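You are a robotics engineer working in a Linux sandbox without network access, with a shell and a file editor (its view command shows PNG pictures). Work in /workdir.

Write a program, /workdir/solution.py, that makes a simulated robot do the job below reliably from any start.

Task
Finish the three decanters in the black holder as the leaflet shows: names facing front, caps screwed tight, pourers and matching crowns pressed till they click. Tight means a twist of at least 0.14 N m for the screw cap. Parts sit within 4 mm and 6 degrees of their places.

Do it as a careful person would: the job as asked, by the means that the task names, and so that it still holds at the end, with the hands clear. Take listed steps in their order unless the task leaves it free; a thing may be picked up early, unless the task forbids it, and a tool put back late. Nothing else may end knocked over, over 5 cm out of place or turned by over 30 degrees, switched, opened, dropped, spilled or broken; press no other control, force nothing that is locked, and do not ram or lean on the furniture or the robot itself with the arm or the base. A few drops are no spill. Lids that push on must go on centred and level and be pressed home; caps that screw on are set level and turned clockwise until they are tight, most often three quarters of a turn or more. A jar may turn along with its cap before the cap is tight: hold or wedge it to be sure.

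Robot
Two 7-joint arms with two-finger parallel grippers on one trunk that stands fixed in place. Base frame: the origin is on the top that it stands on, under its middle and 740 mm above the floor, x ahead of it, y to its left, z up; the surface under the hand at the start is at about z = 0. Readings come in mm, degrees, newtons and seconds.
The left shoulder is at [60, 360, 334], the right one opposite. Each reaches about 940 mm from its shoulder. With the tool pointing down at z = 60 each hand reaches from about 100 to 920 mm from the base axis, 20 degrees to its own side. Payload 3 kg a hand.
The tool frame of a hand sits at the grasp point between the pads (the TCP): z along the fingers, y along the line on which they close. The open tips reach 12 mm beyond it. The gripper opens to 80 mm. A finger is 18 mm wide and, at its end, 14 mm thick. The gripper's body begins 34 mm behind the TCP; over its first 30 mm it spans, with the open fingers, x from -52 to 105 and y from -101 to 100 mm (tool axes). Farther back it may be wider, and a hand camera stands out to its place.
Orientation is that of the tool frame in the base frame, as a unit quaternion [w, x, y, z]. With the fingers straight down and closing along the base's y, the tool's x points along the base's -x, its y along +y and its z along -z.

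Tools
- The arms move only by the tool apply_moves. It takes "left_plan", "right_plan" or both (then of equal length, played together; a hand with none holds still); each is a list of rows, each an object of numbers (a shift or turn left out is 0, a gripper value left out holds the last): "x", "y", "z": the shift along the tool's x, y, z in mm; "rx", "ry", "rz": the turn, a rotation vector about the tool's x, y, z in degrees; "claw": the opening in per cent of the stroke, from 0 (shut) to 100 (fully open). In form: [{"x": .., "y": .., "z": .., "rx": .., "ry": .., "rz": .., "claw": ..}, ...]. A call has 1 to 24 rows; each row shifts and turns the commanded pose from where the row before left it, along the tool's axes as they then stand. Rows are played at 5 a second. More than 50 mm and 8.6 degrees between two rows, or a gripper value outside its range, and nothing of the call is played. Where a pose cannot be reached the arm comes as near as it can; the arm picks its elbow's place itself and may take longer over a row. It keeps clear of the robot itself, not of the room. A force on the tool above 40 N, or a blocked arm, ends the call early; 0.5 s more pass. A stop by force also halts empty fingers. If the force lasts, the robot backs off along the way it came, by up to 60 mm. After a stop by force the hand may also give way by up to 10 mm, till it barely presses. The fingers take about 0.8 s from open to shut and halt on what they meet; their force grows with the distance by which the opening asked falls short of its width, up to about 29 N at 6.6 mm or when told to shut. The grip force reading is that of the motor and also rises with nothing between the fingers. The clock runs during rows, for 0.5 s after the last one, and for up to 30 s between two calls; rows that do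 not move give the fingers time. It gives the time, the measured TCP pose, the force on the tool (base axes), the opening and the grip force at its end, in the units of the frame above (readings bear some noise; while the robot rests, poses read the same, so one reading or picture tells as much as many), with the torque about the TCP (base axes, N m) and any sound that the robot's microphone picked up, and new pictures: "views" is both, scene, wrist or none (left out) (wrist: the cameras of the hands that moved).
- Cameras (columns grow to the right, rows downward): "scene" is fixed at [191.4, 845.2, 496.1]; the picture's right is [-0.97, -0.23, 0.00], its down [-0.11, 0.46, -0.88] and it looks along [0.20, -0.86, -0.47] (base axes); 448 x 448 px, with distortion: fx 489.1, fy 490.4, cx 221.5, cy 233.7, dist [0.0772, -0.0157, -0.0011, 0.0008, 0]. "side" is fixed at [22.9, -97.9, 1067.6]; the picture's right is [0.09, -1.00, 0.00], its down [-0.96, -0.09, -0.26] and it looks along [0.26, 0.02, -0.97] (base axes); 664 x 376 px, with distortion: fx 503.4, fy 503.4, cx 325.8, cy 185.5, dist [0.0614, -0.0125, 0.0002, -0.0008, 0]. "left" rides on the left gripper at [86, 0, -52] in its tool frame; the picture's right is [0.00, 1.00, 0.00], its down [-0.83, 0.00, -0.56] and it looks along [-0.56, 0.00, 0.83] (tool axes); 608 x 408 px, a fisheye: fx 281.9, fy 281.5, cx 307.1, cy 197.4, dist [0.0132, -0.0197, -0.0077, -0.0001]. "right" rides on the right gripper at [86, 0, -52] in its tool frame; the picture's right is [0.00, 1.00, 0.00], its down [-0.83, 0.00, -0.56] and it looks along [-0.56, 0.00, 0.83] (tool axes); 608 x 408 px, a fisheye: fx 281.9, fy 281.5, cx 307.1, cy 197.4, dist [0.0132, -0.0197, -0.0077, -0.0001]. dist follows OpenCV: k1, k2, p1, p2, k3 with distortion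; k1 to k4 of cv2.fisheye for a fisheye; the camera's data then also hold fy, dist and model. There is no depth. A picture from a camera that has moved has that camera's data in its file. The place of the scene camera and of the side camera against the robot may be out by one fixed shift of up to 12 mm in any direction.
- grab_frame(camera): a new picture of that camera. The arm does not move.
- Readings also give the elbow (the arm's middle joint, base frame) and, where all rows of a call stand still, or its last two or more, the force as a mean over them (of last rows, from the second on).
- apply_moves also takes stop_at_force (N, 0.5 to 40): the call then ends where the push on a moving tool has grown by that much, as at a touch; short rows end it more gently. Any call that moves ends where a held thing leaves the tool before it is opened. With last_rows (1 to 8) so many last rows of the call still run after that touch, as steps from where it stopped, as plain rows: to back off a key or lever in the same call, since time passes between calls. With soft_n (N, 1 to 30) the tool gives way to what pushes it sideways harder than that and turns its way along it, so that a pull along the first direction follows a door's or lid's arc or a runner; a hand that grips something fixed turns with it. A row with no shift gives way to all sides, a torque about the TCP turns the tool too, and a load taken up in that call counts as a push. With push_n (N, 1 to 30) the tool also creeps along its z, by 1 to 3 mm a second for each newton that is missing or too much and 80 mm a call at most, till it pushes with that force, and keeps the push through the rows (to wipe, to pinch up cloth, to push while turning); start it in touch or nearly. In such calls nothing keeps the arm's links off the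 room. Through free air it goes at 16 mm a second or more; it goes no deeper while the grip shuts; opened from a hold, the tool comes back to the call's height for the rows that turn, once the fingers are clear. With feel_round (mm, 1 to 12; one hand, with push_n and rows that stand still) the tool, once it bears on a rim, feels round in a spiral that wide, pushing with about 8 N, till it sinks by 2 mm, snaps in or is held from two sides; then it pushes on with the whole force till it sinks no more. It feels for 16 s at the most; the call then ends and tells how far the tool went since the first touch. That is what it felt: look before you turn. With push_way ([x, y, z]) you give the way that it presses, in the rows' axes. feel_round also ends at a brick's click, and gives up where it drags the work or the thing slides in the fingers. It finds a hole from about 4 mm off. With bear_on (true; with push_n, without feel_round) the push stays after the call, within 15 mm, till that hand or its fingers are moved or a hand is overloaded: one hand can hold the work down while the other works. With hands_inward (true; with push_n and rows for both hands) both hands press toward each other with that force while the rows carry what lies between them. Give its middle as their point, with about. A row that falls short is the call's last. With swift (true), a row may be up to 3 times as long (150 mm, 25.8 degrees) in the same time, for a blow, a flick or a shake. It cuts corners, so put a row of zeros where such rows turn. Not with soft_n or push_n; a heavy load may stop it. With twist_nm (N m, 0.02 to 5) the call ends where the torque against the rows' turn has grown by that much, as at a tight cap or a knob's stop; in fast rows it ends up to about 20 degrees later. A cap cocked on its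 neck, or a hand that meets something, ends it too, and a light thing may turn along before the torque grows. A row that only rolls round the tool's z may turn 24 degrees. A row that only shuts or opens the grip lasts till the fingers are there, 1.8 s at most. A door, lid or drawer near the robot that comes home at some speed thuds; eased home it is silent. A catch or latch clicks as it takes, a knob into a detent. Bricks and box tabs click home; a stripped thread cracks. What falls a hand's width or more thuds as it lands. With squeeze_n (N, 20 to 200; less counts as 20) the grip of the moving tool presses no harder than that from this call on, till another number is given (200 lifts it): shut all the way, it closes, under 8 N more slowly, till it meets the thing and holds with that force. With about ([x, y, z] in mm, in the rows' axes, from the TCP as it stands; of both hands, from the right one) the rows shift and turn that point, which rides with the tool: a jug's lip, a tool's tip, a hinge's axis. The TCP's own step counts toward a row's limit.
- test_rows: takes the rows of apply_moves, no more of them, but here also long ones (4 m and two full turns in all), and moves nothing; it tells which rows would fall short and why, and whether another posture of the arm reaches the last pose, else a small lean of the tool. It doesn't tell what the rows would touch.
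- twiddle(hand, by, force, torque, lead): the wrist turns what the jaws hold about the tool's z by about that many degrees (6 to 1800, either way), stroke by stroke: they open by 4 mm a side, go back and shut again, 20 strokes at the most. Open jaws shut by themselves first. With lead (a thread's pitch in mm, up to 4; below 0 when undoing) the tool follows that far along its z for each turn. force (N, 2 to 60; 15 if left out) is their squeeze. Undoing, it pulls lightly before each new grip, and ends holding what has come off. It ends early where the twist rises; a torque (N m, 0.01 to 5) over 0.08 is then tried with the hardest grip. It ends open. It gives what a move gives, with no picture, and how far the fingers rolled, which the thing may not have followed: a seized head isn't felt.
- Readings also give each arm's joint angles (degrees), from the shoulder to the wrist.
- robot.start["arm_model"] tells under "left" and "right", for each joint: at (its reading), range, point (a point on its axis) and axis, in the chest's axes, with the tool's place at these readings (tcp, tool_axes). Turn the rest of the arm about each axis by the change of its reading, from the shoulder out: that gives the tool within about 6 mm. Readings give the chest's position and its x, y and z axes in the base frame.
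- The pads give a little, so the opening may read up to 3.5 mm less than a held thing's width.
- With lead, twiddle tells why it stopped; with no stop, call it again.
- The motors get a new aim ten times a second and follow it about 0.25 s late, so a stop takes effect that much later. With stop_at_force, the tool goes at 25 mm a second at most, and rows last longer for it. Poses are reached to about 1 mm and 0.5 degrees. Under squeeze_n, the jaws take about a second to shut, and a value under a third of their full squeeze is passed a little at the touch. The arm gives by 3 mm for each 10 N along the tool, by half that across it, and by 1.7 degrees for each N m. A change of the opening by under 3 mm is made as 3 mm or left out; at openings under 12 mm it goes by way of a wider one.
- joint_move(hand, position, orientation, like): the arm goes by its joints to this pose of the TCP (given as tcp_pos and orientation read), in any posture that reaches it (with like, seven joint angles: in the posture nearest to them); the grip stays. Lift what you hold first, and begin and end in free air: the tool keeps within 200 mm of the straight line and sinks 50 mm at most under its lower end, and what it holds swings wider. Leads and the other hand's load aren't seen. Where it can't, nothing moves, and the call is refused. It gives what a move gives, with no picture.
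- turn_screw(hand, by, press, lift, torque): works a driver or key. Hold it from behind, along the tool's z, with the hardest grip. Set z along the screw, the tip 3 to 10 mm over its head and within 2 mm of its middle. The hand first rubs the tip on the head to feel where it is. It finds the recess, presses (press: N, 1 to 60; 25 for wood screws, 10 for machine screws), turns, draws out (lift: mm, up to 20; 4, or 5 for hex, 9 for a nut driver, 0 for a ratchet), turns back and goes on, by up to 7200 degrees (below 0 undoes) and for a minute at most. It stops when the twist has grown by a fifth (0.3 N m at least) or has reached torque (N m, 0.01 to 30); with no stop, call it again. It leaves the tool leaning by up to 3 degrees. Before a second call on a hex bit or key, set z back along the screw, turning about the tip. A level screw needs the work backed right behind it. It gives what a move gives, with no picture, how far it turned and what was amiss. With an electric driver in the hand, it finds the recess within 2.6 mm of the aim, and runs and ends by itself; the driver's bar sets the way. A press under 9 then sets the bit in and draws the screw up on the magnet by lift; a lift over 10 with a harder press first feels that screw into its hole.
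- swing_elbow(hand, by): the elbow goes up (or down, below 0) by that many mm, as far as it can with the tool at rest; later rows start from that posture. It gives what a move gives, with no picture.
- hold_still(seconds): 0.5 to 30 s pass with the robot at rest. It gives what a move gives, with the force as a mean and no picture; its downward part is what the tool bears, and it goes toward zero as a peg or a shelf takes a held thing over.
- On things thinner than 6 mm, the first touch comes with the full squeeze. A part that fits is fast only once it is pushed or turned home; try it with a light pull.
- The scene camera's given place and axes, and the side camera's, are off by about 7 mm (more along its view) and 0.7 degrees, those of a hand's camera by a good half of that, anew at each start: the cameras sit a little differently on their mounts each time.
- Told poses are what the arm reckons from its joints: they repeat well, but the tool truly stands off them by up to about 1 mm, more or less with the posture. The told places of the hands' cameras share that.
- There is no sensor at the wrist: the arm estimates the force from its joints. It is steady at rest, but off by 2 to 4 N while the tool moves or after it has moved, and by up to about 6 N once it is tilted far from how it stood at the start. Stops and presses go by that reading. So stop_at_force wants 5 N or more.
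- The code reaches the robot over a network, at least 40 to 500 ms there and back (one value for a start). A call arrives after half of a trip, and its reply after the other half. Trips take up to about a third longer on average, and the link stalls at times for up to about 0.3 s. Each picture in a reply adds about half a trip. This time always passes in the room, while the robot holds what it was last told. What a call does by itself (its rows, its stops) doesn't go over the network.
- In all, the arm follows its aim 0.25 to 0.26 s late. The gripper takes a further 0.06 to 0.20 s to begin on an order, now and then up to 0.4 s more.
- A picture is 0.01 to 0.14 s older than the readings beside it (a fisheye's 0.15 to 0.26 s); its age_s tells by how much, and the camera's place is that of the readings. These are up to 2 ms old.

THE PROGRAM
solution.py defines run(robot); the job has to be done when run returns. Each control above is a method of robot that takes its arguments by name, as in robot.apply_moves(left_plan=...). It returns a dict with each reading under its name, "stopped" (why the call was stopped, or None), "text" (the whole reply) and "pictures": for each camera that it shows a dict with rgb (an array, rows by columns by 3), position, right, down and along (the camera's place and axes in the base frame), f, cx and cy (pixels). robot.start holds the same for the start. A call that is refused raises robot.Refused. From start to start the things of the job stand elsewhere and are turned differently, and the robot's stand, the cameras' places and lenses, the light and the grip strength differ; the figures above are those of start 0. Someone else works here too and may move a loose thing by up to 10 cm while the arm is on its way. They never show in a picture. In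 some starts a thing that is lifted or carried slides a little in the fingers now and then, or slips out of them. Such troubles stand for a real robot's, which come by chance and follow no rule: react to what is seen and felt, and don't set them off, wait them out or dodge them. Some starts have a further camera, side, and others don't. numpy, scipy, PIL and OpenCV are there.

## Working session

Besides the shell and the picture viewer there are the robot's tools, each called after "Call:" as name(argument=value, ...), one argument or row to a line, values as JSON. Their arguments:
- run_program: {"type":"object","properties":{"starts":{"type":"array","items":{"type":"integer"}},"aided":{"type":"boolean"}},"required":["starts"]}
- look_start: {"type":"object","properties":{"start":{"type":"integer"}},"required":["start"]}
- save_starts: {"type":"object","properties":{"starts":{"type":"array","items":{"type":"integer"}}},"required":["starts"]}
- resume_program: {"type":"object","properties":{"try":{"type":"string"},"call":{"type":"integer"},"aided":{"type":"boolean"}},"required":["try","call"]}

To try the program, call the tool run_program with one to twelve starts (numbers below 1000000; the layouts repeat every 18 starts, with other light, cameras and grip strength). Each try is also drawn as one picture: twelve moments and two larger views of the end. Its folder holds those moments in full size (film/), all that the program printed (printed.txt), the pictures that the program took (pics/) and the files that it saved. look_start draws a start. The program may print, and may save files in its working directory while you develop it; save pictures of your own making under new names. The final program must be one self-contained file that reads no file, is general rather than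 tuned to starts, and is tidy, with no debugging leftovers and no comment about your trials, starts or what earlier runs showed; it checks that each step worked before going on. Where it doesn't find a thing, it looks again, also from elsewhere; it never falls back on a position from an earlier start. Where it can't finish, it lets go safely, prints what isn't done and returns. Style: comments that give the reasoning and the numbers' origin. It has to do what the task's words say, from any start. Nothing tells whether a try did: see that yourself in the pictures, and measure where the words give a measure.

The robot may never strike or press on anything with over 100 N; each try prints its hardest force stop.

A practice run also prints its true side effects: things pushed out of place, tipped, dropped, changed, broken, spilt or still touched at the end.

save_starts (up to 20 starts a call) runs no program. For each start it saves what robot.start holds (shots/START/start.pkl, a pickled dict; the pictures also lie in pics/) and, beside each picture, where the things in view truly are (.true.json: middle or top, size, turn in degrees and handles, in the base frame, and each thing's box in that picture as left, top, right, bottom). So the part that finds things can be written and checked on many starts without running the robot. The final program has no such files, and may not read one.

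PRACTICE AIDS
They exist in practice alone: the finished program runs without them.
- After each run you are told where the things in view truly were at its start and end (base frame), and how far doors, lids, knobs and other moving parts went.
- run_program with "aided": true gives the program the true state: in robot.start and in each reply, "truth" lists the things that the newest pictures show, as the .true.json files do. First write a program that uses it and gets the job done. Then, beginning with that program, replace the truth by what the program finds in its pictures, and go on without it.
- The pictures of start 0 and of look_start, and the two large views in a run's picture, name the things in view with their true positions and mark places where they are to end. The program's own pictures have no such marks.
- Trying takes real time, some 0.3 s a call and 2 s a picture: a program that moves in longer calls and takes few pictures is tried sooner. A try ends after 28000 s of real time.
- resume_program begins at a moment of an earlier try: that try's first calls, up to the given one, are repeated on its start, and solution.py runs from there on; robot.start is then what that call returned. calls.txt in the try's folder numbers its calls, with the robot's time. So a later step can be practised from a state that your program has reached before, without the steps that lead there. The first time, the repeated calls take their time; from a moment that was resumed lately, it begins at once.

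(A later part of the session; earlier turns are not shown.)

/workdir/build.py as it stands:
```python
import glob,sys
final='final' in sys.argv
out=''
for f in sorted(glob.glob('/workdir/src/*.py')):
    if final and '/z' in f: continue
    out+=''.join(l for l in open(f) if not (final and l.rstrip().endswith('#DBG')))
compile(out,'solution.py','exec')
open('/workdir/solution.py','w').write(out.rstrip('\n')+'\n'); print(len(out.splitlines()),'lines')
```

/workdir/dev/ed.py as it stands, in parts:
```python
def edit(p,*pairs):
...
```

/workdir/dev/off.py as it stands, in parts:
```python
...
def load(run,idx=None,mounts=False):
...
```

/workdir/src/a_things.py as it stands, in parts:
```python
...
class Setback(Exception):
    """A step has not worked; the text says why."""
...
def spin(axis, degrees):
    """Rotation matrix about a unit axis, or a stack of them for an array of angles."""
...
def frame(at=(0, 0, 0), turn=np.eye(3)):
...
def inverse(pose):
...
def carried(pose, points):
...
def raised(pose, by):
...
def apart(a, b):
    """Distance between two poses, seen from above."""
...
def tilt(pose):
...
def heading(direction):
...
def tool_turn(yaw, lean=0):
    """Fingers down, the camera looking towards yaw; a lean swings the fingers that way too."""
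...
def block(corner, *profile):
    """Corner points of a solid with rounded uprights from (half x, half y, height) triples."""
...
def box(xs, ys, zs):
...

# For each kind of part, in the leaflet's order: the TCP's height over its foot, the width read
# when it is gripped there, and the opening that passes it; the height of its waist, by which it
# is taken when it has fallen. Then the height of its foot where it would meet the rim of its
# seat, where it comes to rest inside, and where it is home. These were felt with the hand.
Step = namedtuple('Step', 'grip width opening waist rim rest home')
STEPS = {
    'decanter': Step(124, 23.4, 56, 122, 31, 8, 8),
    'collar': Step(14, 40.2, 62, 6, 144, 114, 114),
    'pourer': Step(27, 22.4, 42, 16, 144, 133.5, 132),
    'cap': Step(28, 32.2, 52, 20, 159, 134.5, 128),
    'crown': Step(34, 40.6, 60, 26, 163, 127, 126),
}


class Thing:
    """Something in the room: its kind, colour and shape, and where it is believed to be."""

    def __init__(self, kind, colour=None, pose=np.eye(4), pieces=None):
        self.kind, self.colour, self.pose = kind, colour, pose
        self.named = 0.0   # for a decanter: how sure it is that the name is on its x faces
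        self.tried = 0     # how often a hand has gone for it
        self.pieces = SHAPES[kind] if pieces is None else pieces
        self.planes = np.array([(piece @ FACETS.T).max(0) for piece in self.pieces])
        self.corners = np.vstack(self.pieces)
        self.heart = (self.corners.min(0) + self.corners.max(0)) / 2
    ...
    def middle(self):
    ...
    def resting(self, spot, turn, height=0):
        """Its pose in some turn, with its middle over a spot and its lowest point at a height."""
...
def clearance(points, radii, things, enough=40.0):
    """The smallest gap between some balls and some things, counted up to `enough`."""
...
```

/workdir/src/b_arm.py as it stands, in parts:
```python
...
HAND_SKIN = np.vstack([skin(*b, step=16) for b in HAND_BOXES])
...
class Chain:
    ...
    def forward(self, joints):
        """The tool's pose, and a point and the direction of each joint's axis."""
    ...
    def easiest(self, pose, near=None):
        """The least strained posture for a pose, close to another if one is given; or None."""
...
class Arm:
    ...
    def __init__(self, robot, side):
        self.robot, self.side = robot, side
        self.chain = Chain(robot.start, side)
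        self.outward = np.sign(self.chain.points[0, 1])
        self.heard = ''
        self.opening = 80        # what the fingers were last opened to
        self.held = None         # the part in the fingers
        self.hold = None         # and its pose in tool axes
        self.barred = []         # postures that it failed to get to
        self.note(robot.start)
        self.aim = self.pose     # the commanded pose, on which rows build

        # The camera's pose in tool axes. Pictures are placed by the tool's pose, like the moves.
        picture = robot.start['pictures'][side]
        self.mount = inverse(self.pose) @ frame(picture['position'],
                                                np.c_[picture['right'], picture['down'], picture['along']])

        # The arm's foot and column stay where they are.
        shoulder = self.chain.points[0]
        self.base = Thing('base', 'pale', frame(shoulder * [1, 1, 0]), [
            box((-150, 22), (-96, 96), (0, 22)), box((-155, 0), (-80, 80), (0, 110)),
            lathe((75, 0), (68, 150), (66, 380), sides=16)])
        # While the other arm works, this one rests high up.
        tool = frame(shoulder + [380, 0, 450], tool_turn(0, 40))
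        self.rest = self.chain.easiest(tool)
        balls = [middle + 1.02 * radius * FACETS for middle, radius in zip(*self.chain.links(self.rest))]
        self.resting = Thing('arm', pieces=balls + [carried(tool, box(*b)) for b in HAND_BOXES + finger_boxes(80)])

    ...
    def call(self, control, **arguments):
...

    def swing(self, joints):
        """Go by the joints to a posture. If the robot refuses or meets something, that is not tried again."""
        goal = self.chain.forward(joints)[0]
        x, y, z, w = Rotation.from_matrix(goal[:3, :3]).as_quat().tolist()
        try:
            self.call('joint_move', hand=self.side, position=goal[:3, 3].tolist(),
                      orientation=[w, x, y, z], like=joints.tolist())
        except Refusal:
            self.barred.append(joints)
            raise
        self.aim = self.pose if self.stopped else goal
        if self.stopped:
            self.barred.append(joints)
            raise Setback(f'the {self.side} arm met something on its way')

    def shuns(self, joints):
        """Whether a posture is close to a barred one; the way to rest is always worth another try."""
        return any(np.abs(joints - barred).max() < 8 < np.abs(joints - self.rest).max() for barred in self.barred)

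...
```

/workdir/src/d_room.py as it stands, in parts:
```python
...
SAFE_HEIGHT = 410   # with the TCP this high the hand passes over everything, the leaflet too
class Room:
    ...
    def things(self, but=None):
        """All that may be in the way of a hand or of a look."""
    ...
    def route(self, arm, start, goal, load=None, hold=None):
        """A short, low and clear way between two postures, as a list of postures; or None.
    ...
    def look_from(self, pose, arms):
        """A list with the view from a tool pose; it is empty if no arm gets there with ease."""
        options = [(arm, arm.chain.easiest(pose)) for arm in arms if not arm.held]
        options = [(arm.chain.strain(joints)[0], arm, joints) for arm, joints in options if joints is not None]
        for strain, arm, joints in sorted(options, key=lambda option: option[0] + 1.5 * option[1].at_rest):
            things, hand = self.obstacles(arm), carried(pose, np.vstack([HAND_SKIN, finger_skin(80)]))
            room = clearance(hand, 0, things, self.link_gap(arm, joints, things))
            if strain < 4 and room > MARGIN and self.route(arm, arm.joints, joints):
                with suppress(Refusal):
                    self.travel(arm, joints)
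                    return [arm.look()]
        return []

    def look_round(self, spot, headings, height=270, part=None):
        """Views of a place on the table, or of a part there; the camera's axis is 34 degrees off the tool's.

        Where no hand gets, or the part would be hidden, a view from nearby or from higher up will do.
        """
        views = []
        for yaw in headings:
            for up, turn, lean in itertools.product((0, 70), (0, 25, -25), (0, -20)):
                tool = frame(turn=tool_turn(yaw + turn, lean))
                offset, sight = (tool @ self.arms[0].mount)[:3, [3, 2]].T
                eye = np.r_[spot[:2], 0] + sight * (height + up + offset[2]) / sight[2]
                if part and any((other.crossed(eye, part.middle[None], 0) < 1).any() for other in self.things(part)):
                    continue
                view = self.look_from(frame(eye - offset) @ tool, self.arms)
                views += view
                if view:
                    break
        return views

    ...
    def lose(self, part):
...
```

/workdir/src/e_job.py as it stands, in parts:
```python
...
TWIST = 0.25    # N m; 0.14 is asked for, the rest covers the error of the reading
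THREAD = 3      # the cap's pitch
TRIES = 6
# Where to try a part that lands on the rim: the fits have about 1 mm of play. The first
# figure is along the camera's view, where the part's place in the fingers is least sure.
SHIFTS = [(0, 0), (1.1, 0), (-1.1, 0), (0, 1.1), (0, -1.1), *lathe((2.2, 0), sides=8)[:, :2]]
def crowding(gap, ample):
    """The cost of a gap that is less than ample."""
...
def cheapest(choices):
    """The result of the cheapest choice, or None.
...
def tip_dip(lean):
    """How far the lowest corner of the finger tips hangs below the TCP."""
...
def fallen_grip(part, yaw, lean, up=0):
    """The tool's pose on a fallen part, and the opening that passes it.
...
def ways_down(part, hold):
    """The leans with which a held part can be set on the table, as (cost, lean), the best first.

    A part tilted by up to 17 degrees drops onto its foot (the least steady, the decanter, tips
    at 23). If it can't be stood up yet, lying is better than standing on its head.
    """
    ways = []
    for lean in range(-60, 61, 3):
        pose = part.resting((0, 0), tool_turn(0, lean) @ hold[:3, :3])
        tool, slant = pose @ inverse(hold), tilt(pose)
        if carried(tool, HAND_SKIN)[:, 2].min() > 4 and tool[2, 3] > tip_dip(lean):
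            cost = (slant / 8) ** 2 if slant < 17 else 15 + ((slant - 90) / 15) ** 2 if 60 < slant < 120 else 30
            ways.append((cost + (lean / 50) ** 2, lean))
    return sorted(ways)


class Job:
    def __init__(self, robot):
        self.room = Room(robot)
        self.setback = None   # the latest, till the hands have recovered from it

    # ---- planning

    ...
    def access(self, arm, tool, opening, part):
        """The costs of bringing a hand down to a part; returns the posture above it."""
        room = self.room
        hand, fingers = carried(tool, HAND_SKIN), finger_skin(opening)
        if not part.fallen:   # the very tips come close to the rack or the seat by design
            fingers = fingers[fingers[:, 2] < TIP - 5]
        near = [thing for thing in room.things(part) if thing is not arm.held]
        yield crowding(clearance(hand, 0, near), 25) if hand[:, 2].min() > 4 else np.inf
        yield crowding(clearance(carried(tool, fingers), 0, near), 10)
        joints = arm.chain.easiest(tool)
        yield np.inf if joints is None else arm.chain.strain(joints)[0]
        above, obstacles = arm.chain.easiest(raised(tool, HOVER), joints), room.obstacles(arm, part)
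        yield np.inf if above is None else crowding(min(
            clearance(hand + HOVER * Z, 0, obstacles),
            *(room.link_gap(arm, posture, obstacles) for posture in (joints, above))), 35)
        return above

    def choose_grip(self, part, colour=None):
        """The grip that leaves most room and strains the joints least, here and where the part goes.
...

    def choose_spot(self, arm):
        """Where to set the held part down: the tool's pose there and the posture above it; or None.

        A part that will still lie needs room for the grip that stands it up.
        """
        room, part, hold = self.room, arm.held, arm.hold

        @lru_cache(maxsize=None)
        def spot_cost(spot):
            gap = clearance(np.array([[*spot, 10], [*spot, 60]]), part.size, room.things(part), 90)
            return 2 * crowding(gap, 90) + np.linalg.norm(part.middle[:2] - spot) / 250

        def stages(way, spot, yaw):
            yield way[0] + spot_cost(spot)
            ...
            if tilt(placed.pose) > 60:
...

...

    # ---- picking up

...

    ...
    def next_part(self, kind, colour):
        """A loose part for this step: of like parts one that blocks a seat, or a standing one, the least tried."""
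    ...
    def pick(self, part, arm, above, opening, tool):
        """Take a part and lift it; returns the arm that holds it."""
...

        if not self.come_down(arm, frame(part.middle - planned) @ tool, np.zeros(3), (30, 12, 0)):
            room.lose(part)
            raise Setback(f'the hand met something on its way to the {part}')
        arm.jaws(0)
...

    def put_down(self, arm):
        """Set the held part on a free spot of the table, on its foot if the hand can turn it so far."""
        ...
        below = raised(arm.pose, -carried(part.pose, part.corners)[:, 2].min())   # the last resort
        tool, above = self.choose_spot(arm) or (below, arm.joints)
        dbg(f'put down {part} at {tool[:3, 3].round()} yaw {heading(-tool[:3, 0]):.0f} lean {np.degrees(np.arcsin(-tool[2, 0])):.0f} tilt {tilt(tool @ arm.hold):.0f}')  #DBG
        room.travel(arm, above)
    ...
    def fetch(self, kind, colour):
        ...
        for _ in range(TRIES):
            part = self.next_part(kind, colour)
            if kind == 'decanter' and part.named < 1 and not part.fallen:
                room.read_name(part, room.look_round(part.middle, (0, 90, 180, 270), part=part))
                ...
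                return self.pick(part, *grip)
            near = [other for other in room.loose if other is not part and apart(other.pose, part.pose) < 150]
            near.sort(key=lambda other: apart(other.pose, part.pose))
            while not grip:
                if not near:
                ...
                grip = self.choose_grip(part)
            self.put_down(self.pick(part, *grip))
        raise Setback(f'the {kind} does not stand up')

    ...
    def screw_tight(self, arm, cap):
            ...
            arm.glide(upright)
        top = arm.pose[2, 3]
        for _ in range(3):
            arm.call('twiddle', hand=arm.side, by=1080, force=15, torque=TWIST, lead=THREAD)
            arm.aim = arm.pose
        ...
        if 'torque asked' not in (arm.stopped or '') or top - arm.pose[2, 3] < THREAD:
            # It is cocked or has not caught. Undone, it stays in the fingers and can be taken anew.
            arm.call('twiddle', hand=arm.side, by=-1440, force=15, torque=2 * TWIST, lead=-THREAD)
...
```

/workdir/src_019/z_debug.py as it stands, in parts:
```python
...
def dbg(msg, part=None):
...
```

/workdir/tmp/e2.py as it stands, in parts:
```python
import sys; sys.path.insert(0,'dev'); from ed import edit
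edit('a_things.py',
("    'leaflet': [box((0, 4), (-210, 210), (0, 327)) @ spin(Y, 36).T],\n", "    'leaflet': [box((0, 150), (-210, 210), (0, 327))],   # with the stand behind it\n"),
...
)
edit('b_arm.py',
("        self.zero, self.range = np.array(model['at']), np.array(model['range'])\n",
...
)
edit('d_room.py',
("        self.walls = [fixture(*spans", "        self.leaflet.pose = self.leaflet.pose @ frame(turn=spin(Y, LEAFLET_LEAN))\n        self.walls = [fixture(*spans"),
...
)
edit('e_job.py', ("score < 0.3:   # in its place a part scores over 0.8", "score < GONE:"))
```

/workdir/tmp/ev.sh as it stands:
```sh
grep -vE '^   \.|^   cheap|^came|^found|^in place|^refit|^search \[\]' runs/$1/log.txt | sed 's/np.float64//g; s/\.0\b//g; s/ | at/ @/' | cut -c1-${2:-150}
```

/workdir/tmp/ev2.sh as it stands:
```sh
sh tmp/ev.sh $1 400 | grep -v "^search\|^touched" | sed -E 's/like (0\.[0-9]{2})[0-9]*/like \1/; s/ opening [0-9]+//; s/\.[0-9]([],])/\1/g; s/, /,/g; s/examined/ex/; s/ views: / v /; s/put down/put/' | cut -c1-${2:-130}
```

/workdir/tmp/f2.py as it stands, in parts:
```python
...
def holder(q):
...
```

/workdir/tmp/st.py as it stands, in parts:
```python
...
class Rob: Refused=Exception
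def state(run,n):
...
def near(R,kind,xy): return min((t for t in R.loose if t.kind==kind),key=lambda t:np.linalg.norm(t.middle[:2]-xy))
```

```bash
cd /workdir; cat > tmp/e3.py <<'EOF'
import sys; sys.path.insert(0,'dev'); from ed import edit
edit('a_things.py',
(("# For each kind of part, in the leaflet's order", "\n\nclass Thing:"),
'''# For each kind of part, in the leaflet's order: the TCP's height over its foot, the width read
# when it is gripped there, and the opening that passes it; the height of its waist, by which it
# is taken when it has fallen, and the tilt from which it drops onto its foot (three quarters of
# that at which it tips). Then the height of its foot where it would meet the rim of its seat,
# where it comes to rest inside, and where it is home; these were felt with the hand.
Step = namedtuple('Step', 'grip width opening waist steady rim rest home')
STEPS = {
    'decanter': Step(124, 23.4, 56, 122, 17, 31, 8, 8),
    'collar': Step(14, 40.2, 62, 6, 55, 144, 114, 114),
    'pourer': Step(27, 22.4, 42, 16, 17, 144, 133.5, 132),
    'cap': Step(28, 32.2, 52, 20, 26, 159, 134.5, 128),
    'crown': Step(34, 40.6, 60, 26, 26, 163, 127, 126),
}
'''))
edit('b_arm.py',
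("        # The arm's foot and column stay where they are.\n", "        # The arm's foot and column stay where they are. The robot keeps 20 mm off the foot's rear block.\n"),
("box((-155, 0), (-80, 80), (0, 110))", "box((-175, 0), (-100, 100), (0, 130))"),
)
edit('d_room.py',
("itertools.product((0, 70), (0, 25, -25), (0, -20))", "itertools.product((0, 70, 140), (0, 25, -25), (0, -20, 15))"),
)
edit('e_job.py',
(("    A part tilted by up to 17 degrees", "    return sorted(ways)"),
'''    If it can't be stood up yet, lying is better than standing on its head.
    """
    ways, steady = [], STEPS[part.kind].steady
    for lean in range(-60, 61, 3):
        pose = part.resting((0, 0), tool_turn(0, lean) @ hold[:3, :3])
        tool, slant = pose @ inverse(hold), tilt(pose)
        if part.kind == 'collar':
            slant = min(slant, 180 - slant)
        if carried(tool, HAND_SKIN)[:, 2].min() > 4 and tool[2, 3] > tip_dip(lean):
            lying = 22 + ((slant - 90) / 15) ** 2 if 60 < slant < 120 else 40
            ways.append(((5 * (slant / steady) ** 2 if slant < steady else lying) + (lean / 50) ** 2, lean))
'''),
("        yield crowding(clearance(hand, 0, near), 25) if hand[:, 2].min() > 4 else np.inf\n",
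 "        yield crowding(clearance(hand, 0, near), 25) if clearance(hand, 0, [part, room.table]) > 4 else np.inf\n"),
("        self.setback = None   # the latest, till the hands have recovered from it\n",
 "        self.setback = None      # the latest, till the hands have recovered from it\n        self.spots = Counter()   # how often something was set down on each spot of the table\n"),
(("    def choose_spot(self, arm):", "    # ---- picking up"),
'''    def choose_spot(self, arm, wanted):
        """Where to set the held part down: the spot, the tool's pose there and the posture above it; or None.

        A part that will still lie needs room for the grip that stands it up. One that was
        in the way of the wanted part goes well away from that.
        """
        room, part, hold = self.room, arm.held, arm.hold

        @lru_cache(maxsize=None)
        def spot_cost(spot):
            gap = clearance(np.array([[*spot, 10], [*spot, 60]]), part.size, room.things(part), 90)
            return 2 * crowding(gap, 90) + np.linalg.norm(part.middle[:2] - spot) / 250 + 2 * self.spots[spot]

        def stages(way, spot, yaw):
            yield way[0] + spot_cost(spot)
            placed = Thing(part.kind, pose=part.resting(spot, tool_turn(yaw, way[1]) @ hold[:3, :3]))
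            tool = placed.pose @ inverse(hold)
            yield crowding(clearance(carried(placed.pose, placed.corners), 0, room.things(part)), 30)
            above = yield from self.access(arm, tool, arm.opening, placed)
            if tilt(placed.pose) > 60:
                costs = self.access(arm, *fallen_grip(placed, heading(placed.pose[:3, 2]), -44), placed)
                yield min(sum(itertools.takewhile(np.isfinite, costs)), 20)
            yield 0 if room.route(arm, arm.joints, above, part, hold) else np.inf
            return spot, tool, above

        # Far enough from the robot to be seen all round, and 150 mm from the bench's ends.
        spots = [spot for spot in itertools.product(range(200, 540, 45), room.holder.pose[1, 3] + np.arange(-450, 451, 45))
                 if wanted in (None, part) or np.linalg.norm(wanted.middle[:2] - spot) > ELBOW_ROOM + part.size]
        return cheapest(itertools.starmap(stages, itertools.product(ways_down(part, hold)[:3], spots, range(0, 360, 30))))

'''),
("TRIES = 6\n", "TRIES = 6\nELBOW_ROOM = 150   # a neighbour within this may keep the hand, which is 200 wide, from a part\n"),
("""    def put_down(self, arm):""", """    def put_down(self, arm, wanted=None):"""),
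("""        tool, above = self.choose_spot(arm) or (below, arm.joints)
""", """        spot, tool, above = self.choose_spot(arm, wanted) or (None, below, arm.joints)
        self.spots[spot] += 1
"""),
("""            part = self.next_part(kind, colour)
            if kind""", """            part = wanted = self.next_part(kind, colour)
            if kind"""),
("""            near = [other for other in room.loose if other is not part and apart(other.pose, part.pose) < 150]
            near.sort(key=lambda other: apart(other.pose, part.pose))
""", """            near = [other for other in room.loose if other is not part and apart(other.pose, part.pose) < ELBOW_ROOM]
            near.sort(key=lambda other: apart(other.pose, wanted.pose))
"""),
("            self.put_down(self.pick(part, *grip))\n", "            self.put_down(self.pick(part, *grip), wanted)\n"),
("""            room.lose(part)
            raise Setback(f'the hand met something on its way to the {part}')""",
"""            arm.barred.append(above)
            if arm.stopped:
                room.lose(part)
            raise Setback(f'the hand does not get down to the {part}')"""),
)
EOF
python3 tmp/e3.py; grep -n "takewhile" -B3 -A3 src/e_job.py
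```

```text
180-            above = yield from self.access(arm, tool, arm.opening, placed)
181-            if tilt(placed.pose) > 60:
182-                costs = self.access(arm, *fallen_grip(placed, heading(placed.pose[:3, 2]), -44), placed)
183:                yield min(sum(itertools.takewhile(np.isfinite, costs)), 20)
184-            yield 0 if room.route(arm, arm.joints, above, part, hold) else np.inf
185-            return spot, tool, above
186-
```

```bash
cd /workdir; cat > tmp/e4.py <<'EOF'
import sys; sys.path.insert(0,'dev'); from ed import edit
edit('e_job.py',
(("            if tilt(placed.pose) > 60:\n", "            yield 0 if room.route(arm, arm.joints, above, part, hold)"),
'''            if way[0] >= LYING:
                for cost in itertools.accumulate(self.access(arm, *fallen_grip(placed, heading(placed.pose[:3, 2]), -44), placed)):
                    if cost > LYING:
                        break
                yield min(cost, LYING)
'''),
("lying = 22 + ((slant - 90) / 15) ** 2 if 60 < slant < 120 else 40", "lying = LYING + ((slant - 90) / 15) ** 2 if 60 < slant < 120 else 2 * LYING"),
("TRIES = 6\n", "TRIES = 6\nLYING = 20      # the cost of leaving a part lying; an easy grip costs about 1, a tight one 10\n"),
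)
EOF
python3 tmp/e4.py; rm src/zz_test.py
cat > tmp/t16.py <<'EOF'
exec(open('tmp/st.py').read())
J,R=state('020_start27',126)
R.leaflet.pose=R.leaflet.pose@frame(turn=spin(Y,36))
for t in R.loose:
    if t.kind=='collar' and t.pose[0,3]<100: part=t
t0=time.time(); arm,above,op,tool=J.choose_grip(part,'red'); print(arm.side,heading(-tool[:3,0]),np.degrees(np.arcsin(-tool[2,0])),above.round(),time.time()-t0)
def travel(arm,j): arm.joints=j; arm.pose=arm.chain.forward(j)[0]
R.travel=travel
for a in R.arms: a.look=lambda a=a: (a.side,a.pose[:3,3].round().tolist(),round(heading(-a.pose[:3,0])))
t0=time.time(); print(R.look_round(part.middle,(45,135,225,315),140+0.7*part.size,part),time.time()-t0)
# the first survey looks
for s in (0,9,27%18,5):
    r=Rob(); r.start=pickle.load(open(f'shots/{s}/start.pkl','rb')); J=Job(r); R=J.room; R.travel=travel
    for a in R.arms:
        a.look=lambda a=a: 1
        a.joints=a.chain.easiest(raised(a.pose,410-a.pose[2,3]),a.joints)
    print(s,[len(R.look_from(frame((x, y * arm.outward, SAFE_HEIGHT), tool_turn(0, lean)), [arm])) for arm in R.arms for x, y, lean in ((400, 330, -25), (330, 170, -30), (330, 0, 0))])
EOF
python3 tmp/t16.py
```

```text
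right -0.0 -25.0 [ 43.  29.  41. 133.  13.  29.  70.] 7.496598482131958
[('left', [136.0, 69.0, 155.0], 135), ('right', [239.0, 217.0, 225.0], -160), ('left', [-206.0, 245.0, 295.0], -20)] 5.027920246124268
0 [1, 1, 1, 1, 1, 1]
9 [1, 1, 1, 1, 1, 1]
9 [1, 1, 1, 1, 1, 1]
5 [1, 1, 1, 1, 1, 1]
```

```bash
cd /workdir; sed -n 48,60p runs/024_start27/log.txt | cut -c1-190; grep -n "joint_move" runs/024_start27/calls.txt | sed -n 22,32p | cut -c1-300
```

```text
search [('cap', 0.69, [57.0, 149.0, 18.0]), ('cap', 0.66, [200.0, -52.0, 18.0]), ('cap', 1.0, [348.0, -262.0, 18.0]), ('cap', 0.99, [416.0, -300.0, 18.0]), ('cap', 0.99, [426.0, -157.0, 18.0
found collar named 0.0 | at [197.9, -54.6, 6.0] true [199.0, -54.0, 6.0] yaw 36.0 tilt 0
found collar named 0.0 | at [436.0, 74.9, 6.0] true [437.0, 76.0, 6.0] yaw 104.0 tilt 0
found cap named 0.0 | at [348.5, -261.8, 17.6] true [350.0, -261.0, 18.0] yaw -54.0 tilt 0
found cap named 0.0 | at [426.3, -157.1, 17.6] true [427.0, -156.0, 18.0] yaw -56.0 tilt 0
found cap named 0.0 | at [416.3, -299.5, 17.6] true [417.0, -299.0, 18.0] yaw -120.0 tilt 0
found collar named 0.0 | at [53.7, 150.5, 6.0] true [54.0, 151.0, 6.0] yaw 153.0 tilt 0
   . #51 102 l joint   at [492.3, 166.0, 505.6] j [29, -28, -4, 127, -2, 60, -94] F [-0.5, -1.5, -0.8] T [0.09, 0.02, -0.04] w 80.0  
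   . #52 105 l joint   at [439.9, 360.2, 784.5] j [0, -37, 0, 100, 0, 77, 0] F [-0.3, -1.1, -3.0] T [0.26, -0.11, 0.08] w 80.0  
   . #53 107 r joint   at [502.8, -83.3, 447.0] j [19, -14, 10, 120, 10, 64, 16] F [0.7, -0.4, 0.5] T [0.13, 0.06, 0.16] w 80.0  
   . #54 108 r joint   at [245.2, 23.5, 130.2] j [39, 10, 19, 140, 20, 50, 33] F [-0.3, -0.5, 0.0] T [0.07, 0.1, 0.04] w 80.0  
   . #55 111 r joint   at [163.0, 97.7, 105.9] j [49, 17, 23, 135, 18, 43, -45] F [0.0, -1.4, 1.7] T [0.25, -0.1, 0.17] w 80.0  
   . #56 114 r joint   at [53.6, 150.5, 81.7] j [59, 25, 27, 130, 14, 35, -122] F [0.3, -0.4, 0.5] T [0.19, 0.02, 0.05] w 80.0  
52:52 105.0 s joint_move
53:53 106.8 s joint_move
54:54 108.3 s joint_move
55:55 111.0 s joint_move
56:56 113.6 s joint_move
120:120 120.6 s joint_move
121:121 123.2 s joint_move
122:122 125.7 s joint_move
123:123 127.7 s joint_move
124:124 129.3 s joint_move
125:125 131.2 s joint_move
```

```bash
cd /workdir; cat > tmp/e5.py <<'EOF'
import sys; sys.path.insert(0,'dev'); from ed import edit
edit('b_arm.py',
(("    def swing(self, joints):", "    def shuns(self, joints):"),
'''    def assume(self, joints):
        """Go by the joints to a posture. False if the arm was stopped."""
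        goal = self.chain.forward(joints)[0]
        x, y, z, w = Rotation.from_matrix(goal[:3, :3]).as_quat().tolist()
        self.call('joint_move', hand=self.side, position=goal[:3, 3].tolist(),
                  orientation=[w, x, y, z], like=joints.tolist())
        self.aim = self.pose if self.stopped else goal
        return not self.stopped

    def swing(self, joints):
        """One leg of a way. If the robot refuses it, or meets something and goes back, its end is barred."""
        start = self.joints
        try:
            arrived = self.assume(joints)
        except Refusal:
            self.barred.append(joints)
            raise
        if not arrived:
            self.barred.append(joints)
            self.assume(start)
            raise Setback(f'the {self.side} arm met something on its way')

'''))
edit('d_room.py',
("""        options = [(arm, arm.chain.easiest(pose)) for arm in arms if not arm.held]
""", """        options = [(arm, arm.chain.easiest(pose)) for arm in arms if not arm.held and pose[0, 3] > 0]
"""),
('''        """A list with the view from a tool pose; it is empty if no arm gets there with ease."""''',
 '''        """A list with the view from a tool pose; it is empty if no arm gets there with ease.

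        No hand goes behind the robot, where no camera has looked.
        """'''),
)
EOF
python3 tmp/e5.py; python3 build.py
```

```text
1727 lines
```

Call:
run_program(
  starts=[27,22],
  aided=true,
)

```text
start 27: the program ran to its end; ended at 1513 s after 779 calls; force stops 0; side effects: none; picture: runs/025_start27/film.png
truly, at the start (base frame, mm): red decanter middle [472.0, 418.0, 68.0], turned -88.0 degrees; neck collar middle [54.0, 151.0, 6.0], turned 153.0 degrees; blue decanter middle [226.0, 334.0, 68.0], turned 176.0 degrees; neck collar middle [199.0, -54.0, 6.0], turned 36.0 degrees; green decanter middle [307.0, 311.0, 68.0], turned -127.0 degrees; neck collar middle [437.0, 76.0, 6.0], turned 104.0 degrees; pourer middle [245.0, -215.0, 15.0], turned -90.0 degrees; screw cap middle [427.0, -156.0, 18.0], turned -56.0 degrees; red crown middle [480.0, -245.0, 24.0], turned -85.0 degrees; pourer middle [245.0, -270.0, 15.0], turned -90.0 degrees; screw cap middle [417.0, -299.0, 18.0], turned -120.0 degrees; blue crown middle [471.0, -382.0, 24.0], turned -54.0 degrees; pourer middle [245.0, -325.0, 15.0], turned -90.0 degrees; screw cap middle [350.0, -261.0, 18.0], turned -54.0 degrees; green crown middle [427.0, -38.0, 24.0], turned -81.0 degrees; decanter leaflet middle [628.0, 167.0, 133.0], turned -89.0 degrees
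truly, at the end (base frame, mm): red decanter middle [295.0, 170.0, 76.0], turned -89.0 degrees; neck collar middle [294.0, -49.0, 120.0], turned -117.0 degrees; blue decanter middle [295.0, 60.0, 76.0], turned -88.0 degrees; neck collar middle [294.0, 169.0, 120.0], turned 158.0 degrees; green decanter middle [295.0, -50.0, 76.0], turned -89.0 degrees; neck collar middle [296.0, 60.0, 120.0], turned 164.0 degrees; pourer middle [295.0, -50.0, 145.0], turned -150.0 degrees; screw cap middle [295.0, -50.0, 145.0], turned -114.0 degrees; red crown middle [295.0, 170.0, 150.0], turned -56.0 degrees; pourer middle [295.0, 60.0, 145.0], turned -149.0 degrees; screw cap middle [295.0, 170.0, 145.0], turned 2.0 degrees; blue crown middle [295.0, 60.0, 150.0], turned 66.0 degrees; pourer middle [295.0, 170.0, 145.0], turned -147.0 degrees; screw cap middle [295.0, 60.0, 145.0], turned 97.0 degrees; green crown middle [295.0, -50.0, 150.0], turned 42.0 degrees
the red decanter has slipped out of the fingers
the red decanter has slipped out of the fingers
the green crown has slipped out of the fingers
done

start 22: the program ran to its end; ended at 1107 s after 515 calls; force stops 0; side effects: none; picture: runs/025_start22/film.png
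truly, at the start (base frame, mm): red decanter middle [476.0, 349.0, 68.0], turned -70.0 degrees; neck collar middle [496.0, 271.0, 6.0], turned -127.0 degrees; blue decanter middle [385.0, 235.0, 68.0], turned 3.0 degrees; neck collar middle [452.0, 179.0, 6.0], turned -171.0 degrees; green decanter middle [312.0, 347.0, 68.0], turned -39.0 degrees; neck collar middle [379.0, 69.0, 6.0], turned -177.0 degrees; pourer middle [245.0, -215.0, 15.0], turned -90.0 degrees; screw cap middle [337.0, -167.0, 18.0], turned -97.0 degrees; red crown middle [442.0, -261.0, 24.0], turned -85.0 degrees; pourer middle [245.0, -270.0, 15.0], turned -90.0 degrees; screw cap middle [376.0, -292.0, 18.0], turned -95.0 degrees; blue crown middle [444.0, -354.0, 24.0], turned -79.0 degrees; pourer middle [245.0, -325.0, 15.0], turned -90.0 degrees; screw cap middle [367.0, -373.0, 18.0], turned -96.0 degrees; green crown middle [475.0, -149.0, 24.0], turned 168.0 degrees; decanter leaflet middle [620.0, 8.0, 133.0], turned -89.0 degrees
truly, at the end (base frame, mm): red decanter middle [295.0, 170.0, 76.0], turned 91.0 degrees; neck collar middle [295.0, -50.0, 120.0], turned -153.0 degrees; blue decanter middle [295.0, 60.0, 76.0], turned 92.0 degrees; neck collar middle [295.0, 59.0, 120.0], turned -21.0 degrees; green decanter middle [295.0, -50.0, 76.0], turned 91.0 degrees; neck collar middle [295.0, 171.0, 120.0], turned 125.0 degrees; pourer middle [295.0, -50.0, 145.0], turned 61.0 degrees; screw cap middle [295.0, -50.0, 145.0], turned 24.0 degrees; red crown middle [295.0, 170.0, 150.0], turned 4.0 degrees; pourer middle [295.0, 60.0, 145.0], turned 151.0 degrees; screw cap middle [295.0, 60.0, 145.0], turned -3.0 degrees; blue crown middle [295.0, 60.0, 150.0], turned 41.0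 degrees; pourer middle [295.0, 170.0, 145.0], turned -148.0 degrees; screw cap middle [295.0, 170.0, 145.0], turned 55.0 degrees; green crown middle [295.0, -50.0, 150.0], turned 48.0 degrees
done
```

```bash
cd /workdir; cp -r src src_025; sh tmp/ev2.sh 025_start27 150 | grep -v "^found\|^refit\|^came\|^seat\|^hold\|tight\|^in place\|cheapest" | head -70
```

```text
pick green decanter right yaw 25 lean -10 tilt 0 @ [307,310,68] yaw 142.6 true [307,311,68] yaw -127 tilt 0
name 0.72
mounted green decanter like 0.92 @ [293,-49,76] yaw 0.2 true [295,-50,76] yaw -89 tilt 0
pick blue decanter right yaw 160 lean 20 tilt 0 @ [225,334,68] yaw 86.9 true [226,334,68] yaw 176 tilt 0
name 1.31
mounted blue decanter like 0.97 @ [294,60,76] yaw 0.8 true [295,60,76] yaw -88 tilt 0
pick red decanter left yaw -35 lean -25 tilt 0 @ [472,416,68] yaw 1.2 true [472,418,68] yaw -88 tilt 0
SETBACK the red decanter has slipped out of the fingers @ [458,363,117] yaw 1.5 true [479,395,68] yaw -81 tilt 0
ex red decanter in 4 v tilt 0 az 0 like 0.84 @ [479,395,68] yaw -171.3 true [479,395,68] yaw -81 tilt 0
pick red decanter left yaw -30 lean -25 tilt 0 @ [479,395,68] yaw -171.3 true [479,395,68] yaw -81 tilt 0
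SETBACK the red decanter has slipped out of the fingers @ [479,395,115] yaw -171.6 true [431,298,36] yaw -31 tilt 88
ex red decanter in 4 v tilt 90 az -120 like 0.91 @ [432,300,33] yaw -57.7 true [432,301,33] yaw -29 tilt 90
pick red decanter right yaw -120 lean -24 tilt 90 @ [432,300,33] yaw -57.7 true [432,301,33] yaw -29 tilt 90
put red decanter at [335. 467. 127.] yaw 90 lean 60 tilt 6
ex red decanter in 4 v tilt 0 az 0 like 0.90 @ [335,453,68] yaw -135.1 true [336,454,68] yaw 135 tilt 0
pick red decanter right yaw -105 lean -25 tilt 0 @ [335,453,68] yaw -135.1 true [336,454,68] yaw 135 tilt 0
name 0.72
mounted red decanter like 0.90 @ [293,169,76] yaw 0 true [295,170,76] yaw -91 tilt 0
pick collar right yaw -0 lean -25 tilt 0 @ [54,150,6] true [54,151,6] yaw 153 tilt 0
mounted collar like 0.88 @ [294,-50,120] true [294,-50,120] yaw -117 tilt 0
pick collar right yaw 40 lean -5 tilt 0 @ [436,74,6] true [437,76,6] yaw 104 tilt 0
mounted collar like 1 @ [294,59,120] true [294,61,120] yaw 164 tilt 0
pick collar right yaw 5 lean -0 tilt 0 @ [198,-54,6] true [199,-54,6] yaw 36 tilt 0
mounted collar like 0.95 @ [293,168,120] true [294,170,120] yaw 156 tilt 0
pick pourer left yaw -35 lean -0 tilt 0 @ [243,-215,15] true [245,-215,15] yaw -90 tilt 0
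mounted pourer like 1 @ [294,-50,145] true [295,-50,145] yaw -150 tilt 0
pick pourer left yaw -30 lean -15 tilt 0 @ [243,-270,15] true [245,-270,15] yaw -90 tilt 0
mounted pourer like 1 @ [294,60,145] true [295,60,145] yaw -150 tilt 0
pick pourer left yaw -10 lean -25 tilt 0 @ [243,-325,15] true [245,-325,15] yaw -90 tilt 0
mounted pourer like 1 @ [294,169,145] true [295,170,145] yaw -149 tilt 0
pick cap left yaw -60 lean -0 tilt 0 @ [426,-157,17] true [427,-156,18] yaw -56 tilt 0
screwed,sunk 6.3
mounted cap like 0.97 @ [295,-50,145] true [295,-50,145] yaw -114 tilt 0
pick cap left yaw 120 lean -10 tilt 0 @ [348,-262,17] true [350,-261,18] yaw -54 tilt 0
screwed,sunk 4.2
mounted cap like 1 @ [294,60,145] true [295,60,145] yaw 97 tilt 0
pick cap right yaw -5 lean -10 tilt 0 @ [416,-299,17] true [417,-299,18] yaw -120 tilt 0
screwed,sunk 5.4
mounted cap like 1 @ [294,169,145] true [295,170,145] yaw 2 tilt 0
pick green crown left yaw -40 lean -5 tilt 0 @ [426,-38,23] true [427,-38,24] yaw -81 tilt 0
SETBACK the green crown has slipped out of the fingers @ [358,-51,201] true [503,-40,27] yaw -172 tilt 161
ex green crown in 4 v tilt 180 az 74 like 0.93 @ [508,-39,23] true [508,-39,24] yaw -171 tilt 180
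pick blue crown right yaw -5 lean -5 tilt 0 @ [469,-383,23] true [471,-382,24] yaw -54 tilt 0
mounted blue crown like 0.93 @ [294,59,149] true [295,60,150] yaw 66 tilt 0
pick red crown right yaw 80 lean -0 tilt 0 @ [478,-245,23] true [480,-245,24] yaw -85 tilt 0
mounted red crown like 0.96 @ [294,169,149] true [295,170,150] yaw -56 tilt 0
pick green crown right yaw 59 lean 20 tilt 180 @ [508,-39,23] true [508,-39,24] yaw -171 tilt 180
put green crown at [ 516. -256.   27.] yaw -30 lean -54 tilt 106
ex green crown in 4 v tilt 90 az 148 like 0.86 @ [529,-251,20] true [531,-251,21] yaw 61 tilt 90
pick green crown left yaw -32 lean 28 tilt 90 @ [529,-251,20] true [531,-251,21] yaw 61 tilt 90
put green crown at [ 472. -253.   30.] yaw 60 lean -57 tilt 5
ex green crown in 4 v tilt 0 az 0 like 0.91 @ [469,-252,23] true [471,-252,24] yaw 144 tilt 0
pick green crown left yaw -5 lean -0 tilt 0 @ [469,-252,23] true [471,-252,24] yaw 144 tilt 0
mounted green crown like 0.94 @ [295,-50,149] true [295,-50,150] yaw 42 tilt 0
```

View /workdir/runs/025_start27/film.png

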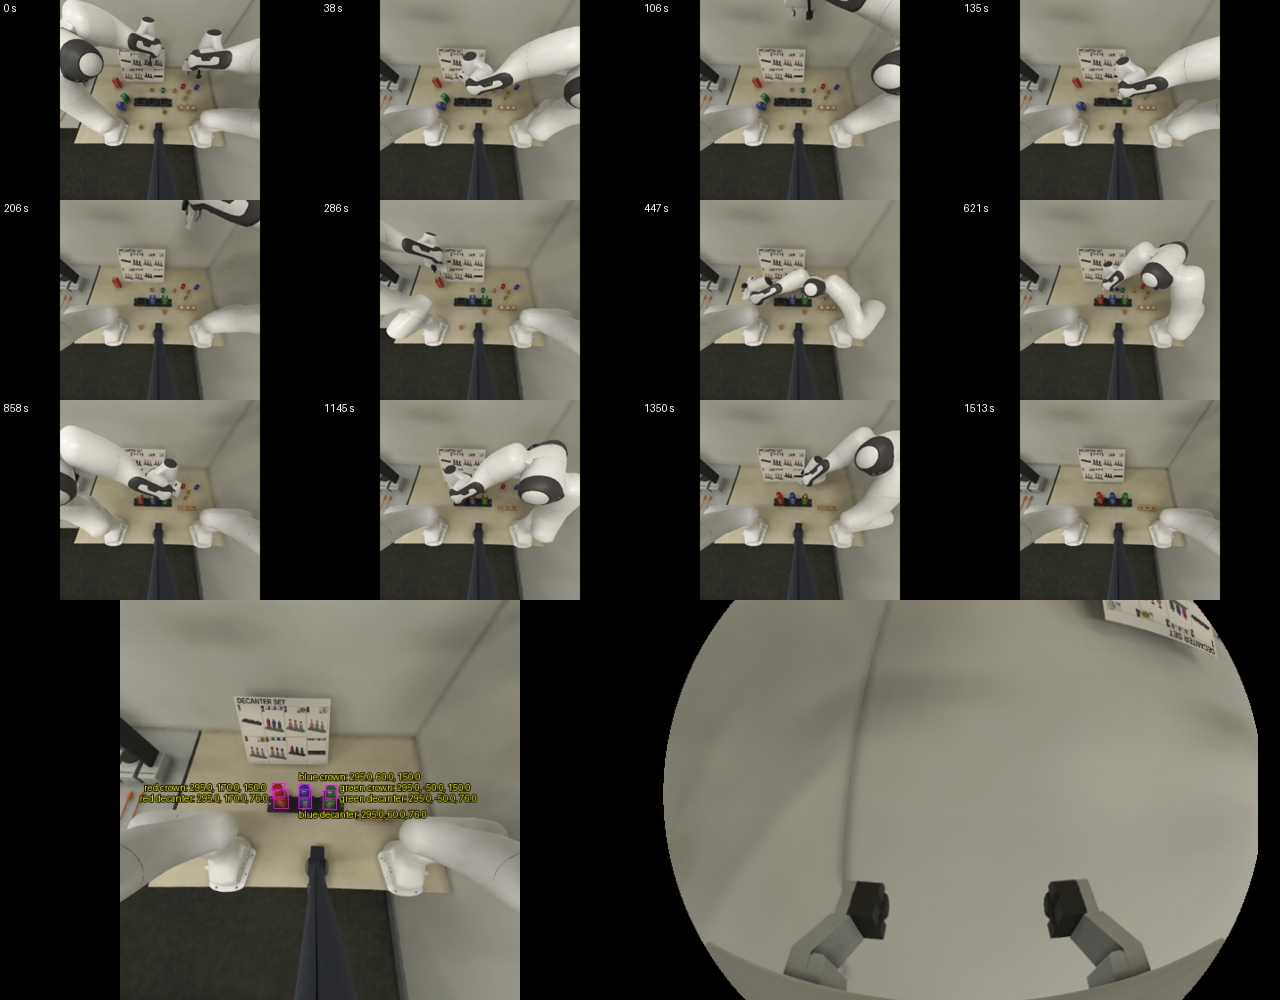

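```bash
cd /workdir; grep -h -B4 "^screwed" runs/025_start27/log.txt | grep -v "^--" | sed -E 's/ j \[[^]]*\]//; s/ T \[[^]]*\]//' | cut -c1-330; grep -h "^screwed" runs/0{17,25}*/log.txt | tr '\n' ' '
```

```text
   . #498 870 l apply 6x{z:3.9} {'stop_at_force': 6} at [295.7, -49.4, 161.6] F [-0.3, 0.1, 1.1] w 32.4 stopped in row 6 (left hand): the force on the tool changed by as much as was asked; the commanded pose now lies on the row's line, as far along as the tool got 
touched at 133.9 rest 134.5 shift 0.0,0.0 off [-0.4  0. ] heard  | at [295.8, -50.0, 151.5] true [296.0, -49.0, 151.0] yaw -115.0 tilt 0
   . #499 871 l apply 1x{claw:65.0}  at [295.7, -49.4, 161.6] F [0.1, 0.7, 1.0] w 51.5  
   . #500 932 l twidd  {'by': 1080, 'force': 15, 'torque': 0.25, 'lead': 3} at [295.3, -50.6, 155.3] F [0.5, 0.5, -1.7] w 50.8 the twist at the wrist rose to the torque asked for {'fingers rolled': '731.0', 'strokes': '7'}
screwed, sunk 6.3
touched at 133.7 rest 134.5 shift 0.0,0.0 off [0.1 0.3] heard  | at [294.8, 60.0, 151.3] true [295.0, 61.0, 151.0] yaw 96.0 tilt 0
   . #529 976 l apply 1x{claw:65.0}  at [294.6, 60.4, 163.1] F [-0.1, -0.3, -2.2] w 52.4  
   . #530 978 l apply 2x{x:-0.2,z:0.3,rx:-0.1,ry:-4.9}  at [294.6, 60.5, 162.8] F [0.4, 0.9, -1.0] w 52.4  
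   . #531 1038 l twidd  {'by': 1080, 'force': 15, 'torque': 0.25, 'lead': 3} at [294.1, 60.6, 158.6] F [0.3, -1.6, -0.5] w 49.9 the twist at the wrist rose to the torque asked for {'fingers rolled': '736.0', 'strokes': '7'}
screwed, sunk 4.2
touched at 133.1 rest 134.5 shift 0.0,0.0 off [ 0.4 -0.2] heard  | at [294.1, 169.5, 150.7] true [294.0, 170.0, 151.0] yaw 1.0 tilt 0
   . #560 1083 r apply 1x{claw:65.0}  at [294.2, 169.1, 162.6] F [0.0, 0.1, 3.7] w 52.4  
   . #561 1084 r apply 2x{y:0.1,z:0.1,rx:0.1,ry:-4.9}  at [293.8, 168.7, 162.8] F [0.2, -0.7, 0.7] w 52.4  
   . #562 1145 r twidd  {'by': 1080, 'force': 15, 'torque': 0.25, 'lead': 3} at [294.0, 169.3, 157.4] F [0.1, -0.9, 1.4] w 50.6 the twist at the wrist rose to the torque asked for {'fingers rolled': '724.0', 'strokes': '7'}
screwed, sunk 5.4
screwed, sunk 6.0 screwed, sunk 7.2 screwed, sunk 7.0 screwed, sunk 6.9 screwed, sunk 7.2 screwed, sunk 6.3 screwed, sunk 5.4 screwed, sunk 7.0 screwed, sunk 5.6 screwed, sunk 5.7 screwed, sunk 5.8 screwed, sunk 5.8 screwed, sunk 7.8 screwed, sunk 6.8 screwed, sunk 5.2 screwed, sunk 6.3 screwed, sunk 4.2 screwed, sunk 5.4 
```

```bash
cd /workdir; grep -h -o "'fingers rolled': '[-0-9.]*'" runs/*/log.txt | grep -o "[-0-9.]*'$" | tr -d "'" | sort -n | tr '\n' ' '; python3 - <<'EOF'
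import pickle
import glob
print([ (l[-200:]) for f in glob.glob('/workdir/runs/0*/log.txt') for l in open(f) if 'twidd' in l and 'torque asked' not in l][:3])
EOF
```

```text
692.0 709.0 709.0 710.0 710.0 714.0 714.0 716.0 719.0 719.0 719.0 719.0 720.0 724.0 724.0 724.0 725.0 725.0 731.0 736.0 741.0 []
```

```bash
cd /workdir; cat > tmp/e6.py <<'EOF'
import sys; sys.path.insert(0,'dev'); from ed import edit
edit('e_job.py',
(("        top = arm.pose[2, 3]\n        for _ in range(3):\n            arm.call('twiddle'", "            # It is cocked or has not caught."),
'''        top, rolled, tight = arm.pose[2, 3], 0, False
        while not tight and rolled < 2000:
            reply = arm.call('twiddle', hand=arm.side, by=1080, force=15, torque=TWIST, lead=THREAD)
            arm.aim, tight = arm.pose, 'torque asked' in (arm.stopped or '')
            rolled += max(abs(reply.get('fingers rolled', 0)), 100)
        dbg(f'screwed, rolled {rolled} sunk {top - arm.pose[2, 3]:.1f}')  #DBG
        if not tight or rolled < 500 or top - arm.pose[2, 3] < 1.5:   # the thread has two turns
'''))
EOF
python3 tmp/e6.py; python3 build.py; grep -h "twiddle" runs/025_start27/calls.txt | head -2; grep -rn "fingers rolled" --include=*.txt runs | grep -v log.txt | head -3 | cut -c1-300
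```

```text
1726 lines
500 931.9 s twiddle
531 1038.0 s twiddle
runs/011_start4/printed.txt:49:twiddle l t 194.5 cmd [295.2  60.  154.9] at [295.2  60.  154.9] F [ 0.3 -1.8  0.3] T [0.23 0.09 0.06] w 49.3 0.1 the twist at the wrist rose to the torque asked for {'fingers rolled': '717.0', 'strokes': '6'}
runs/011_start4/printed.txt:63:fingers rolled: 717.0
runs/011_start4/printed.txt:67:twiddle l t 207.2 cmd [295.2  59.2 154.6] at [295.2  59.2 154.6] F [ 0.1 -1.8  0.3] T [ 0.28  0.1  -0.06] w 49.3 0.0 the twist at the wrist rose to the torque asked for {'fingers rolled': '2.0', 'strokes': '2'}
```

```bash
cd /workdir; sed -i "s/rolled += max(abs(reply.get('fingers rolled', 0)), 100)/rolled += max(float(reply.get('fingers rolled', 0)), 100)/" src/e_job.py; python3 build.py
```

```text
1726 lines
```

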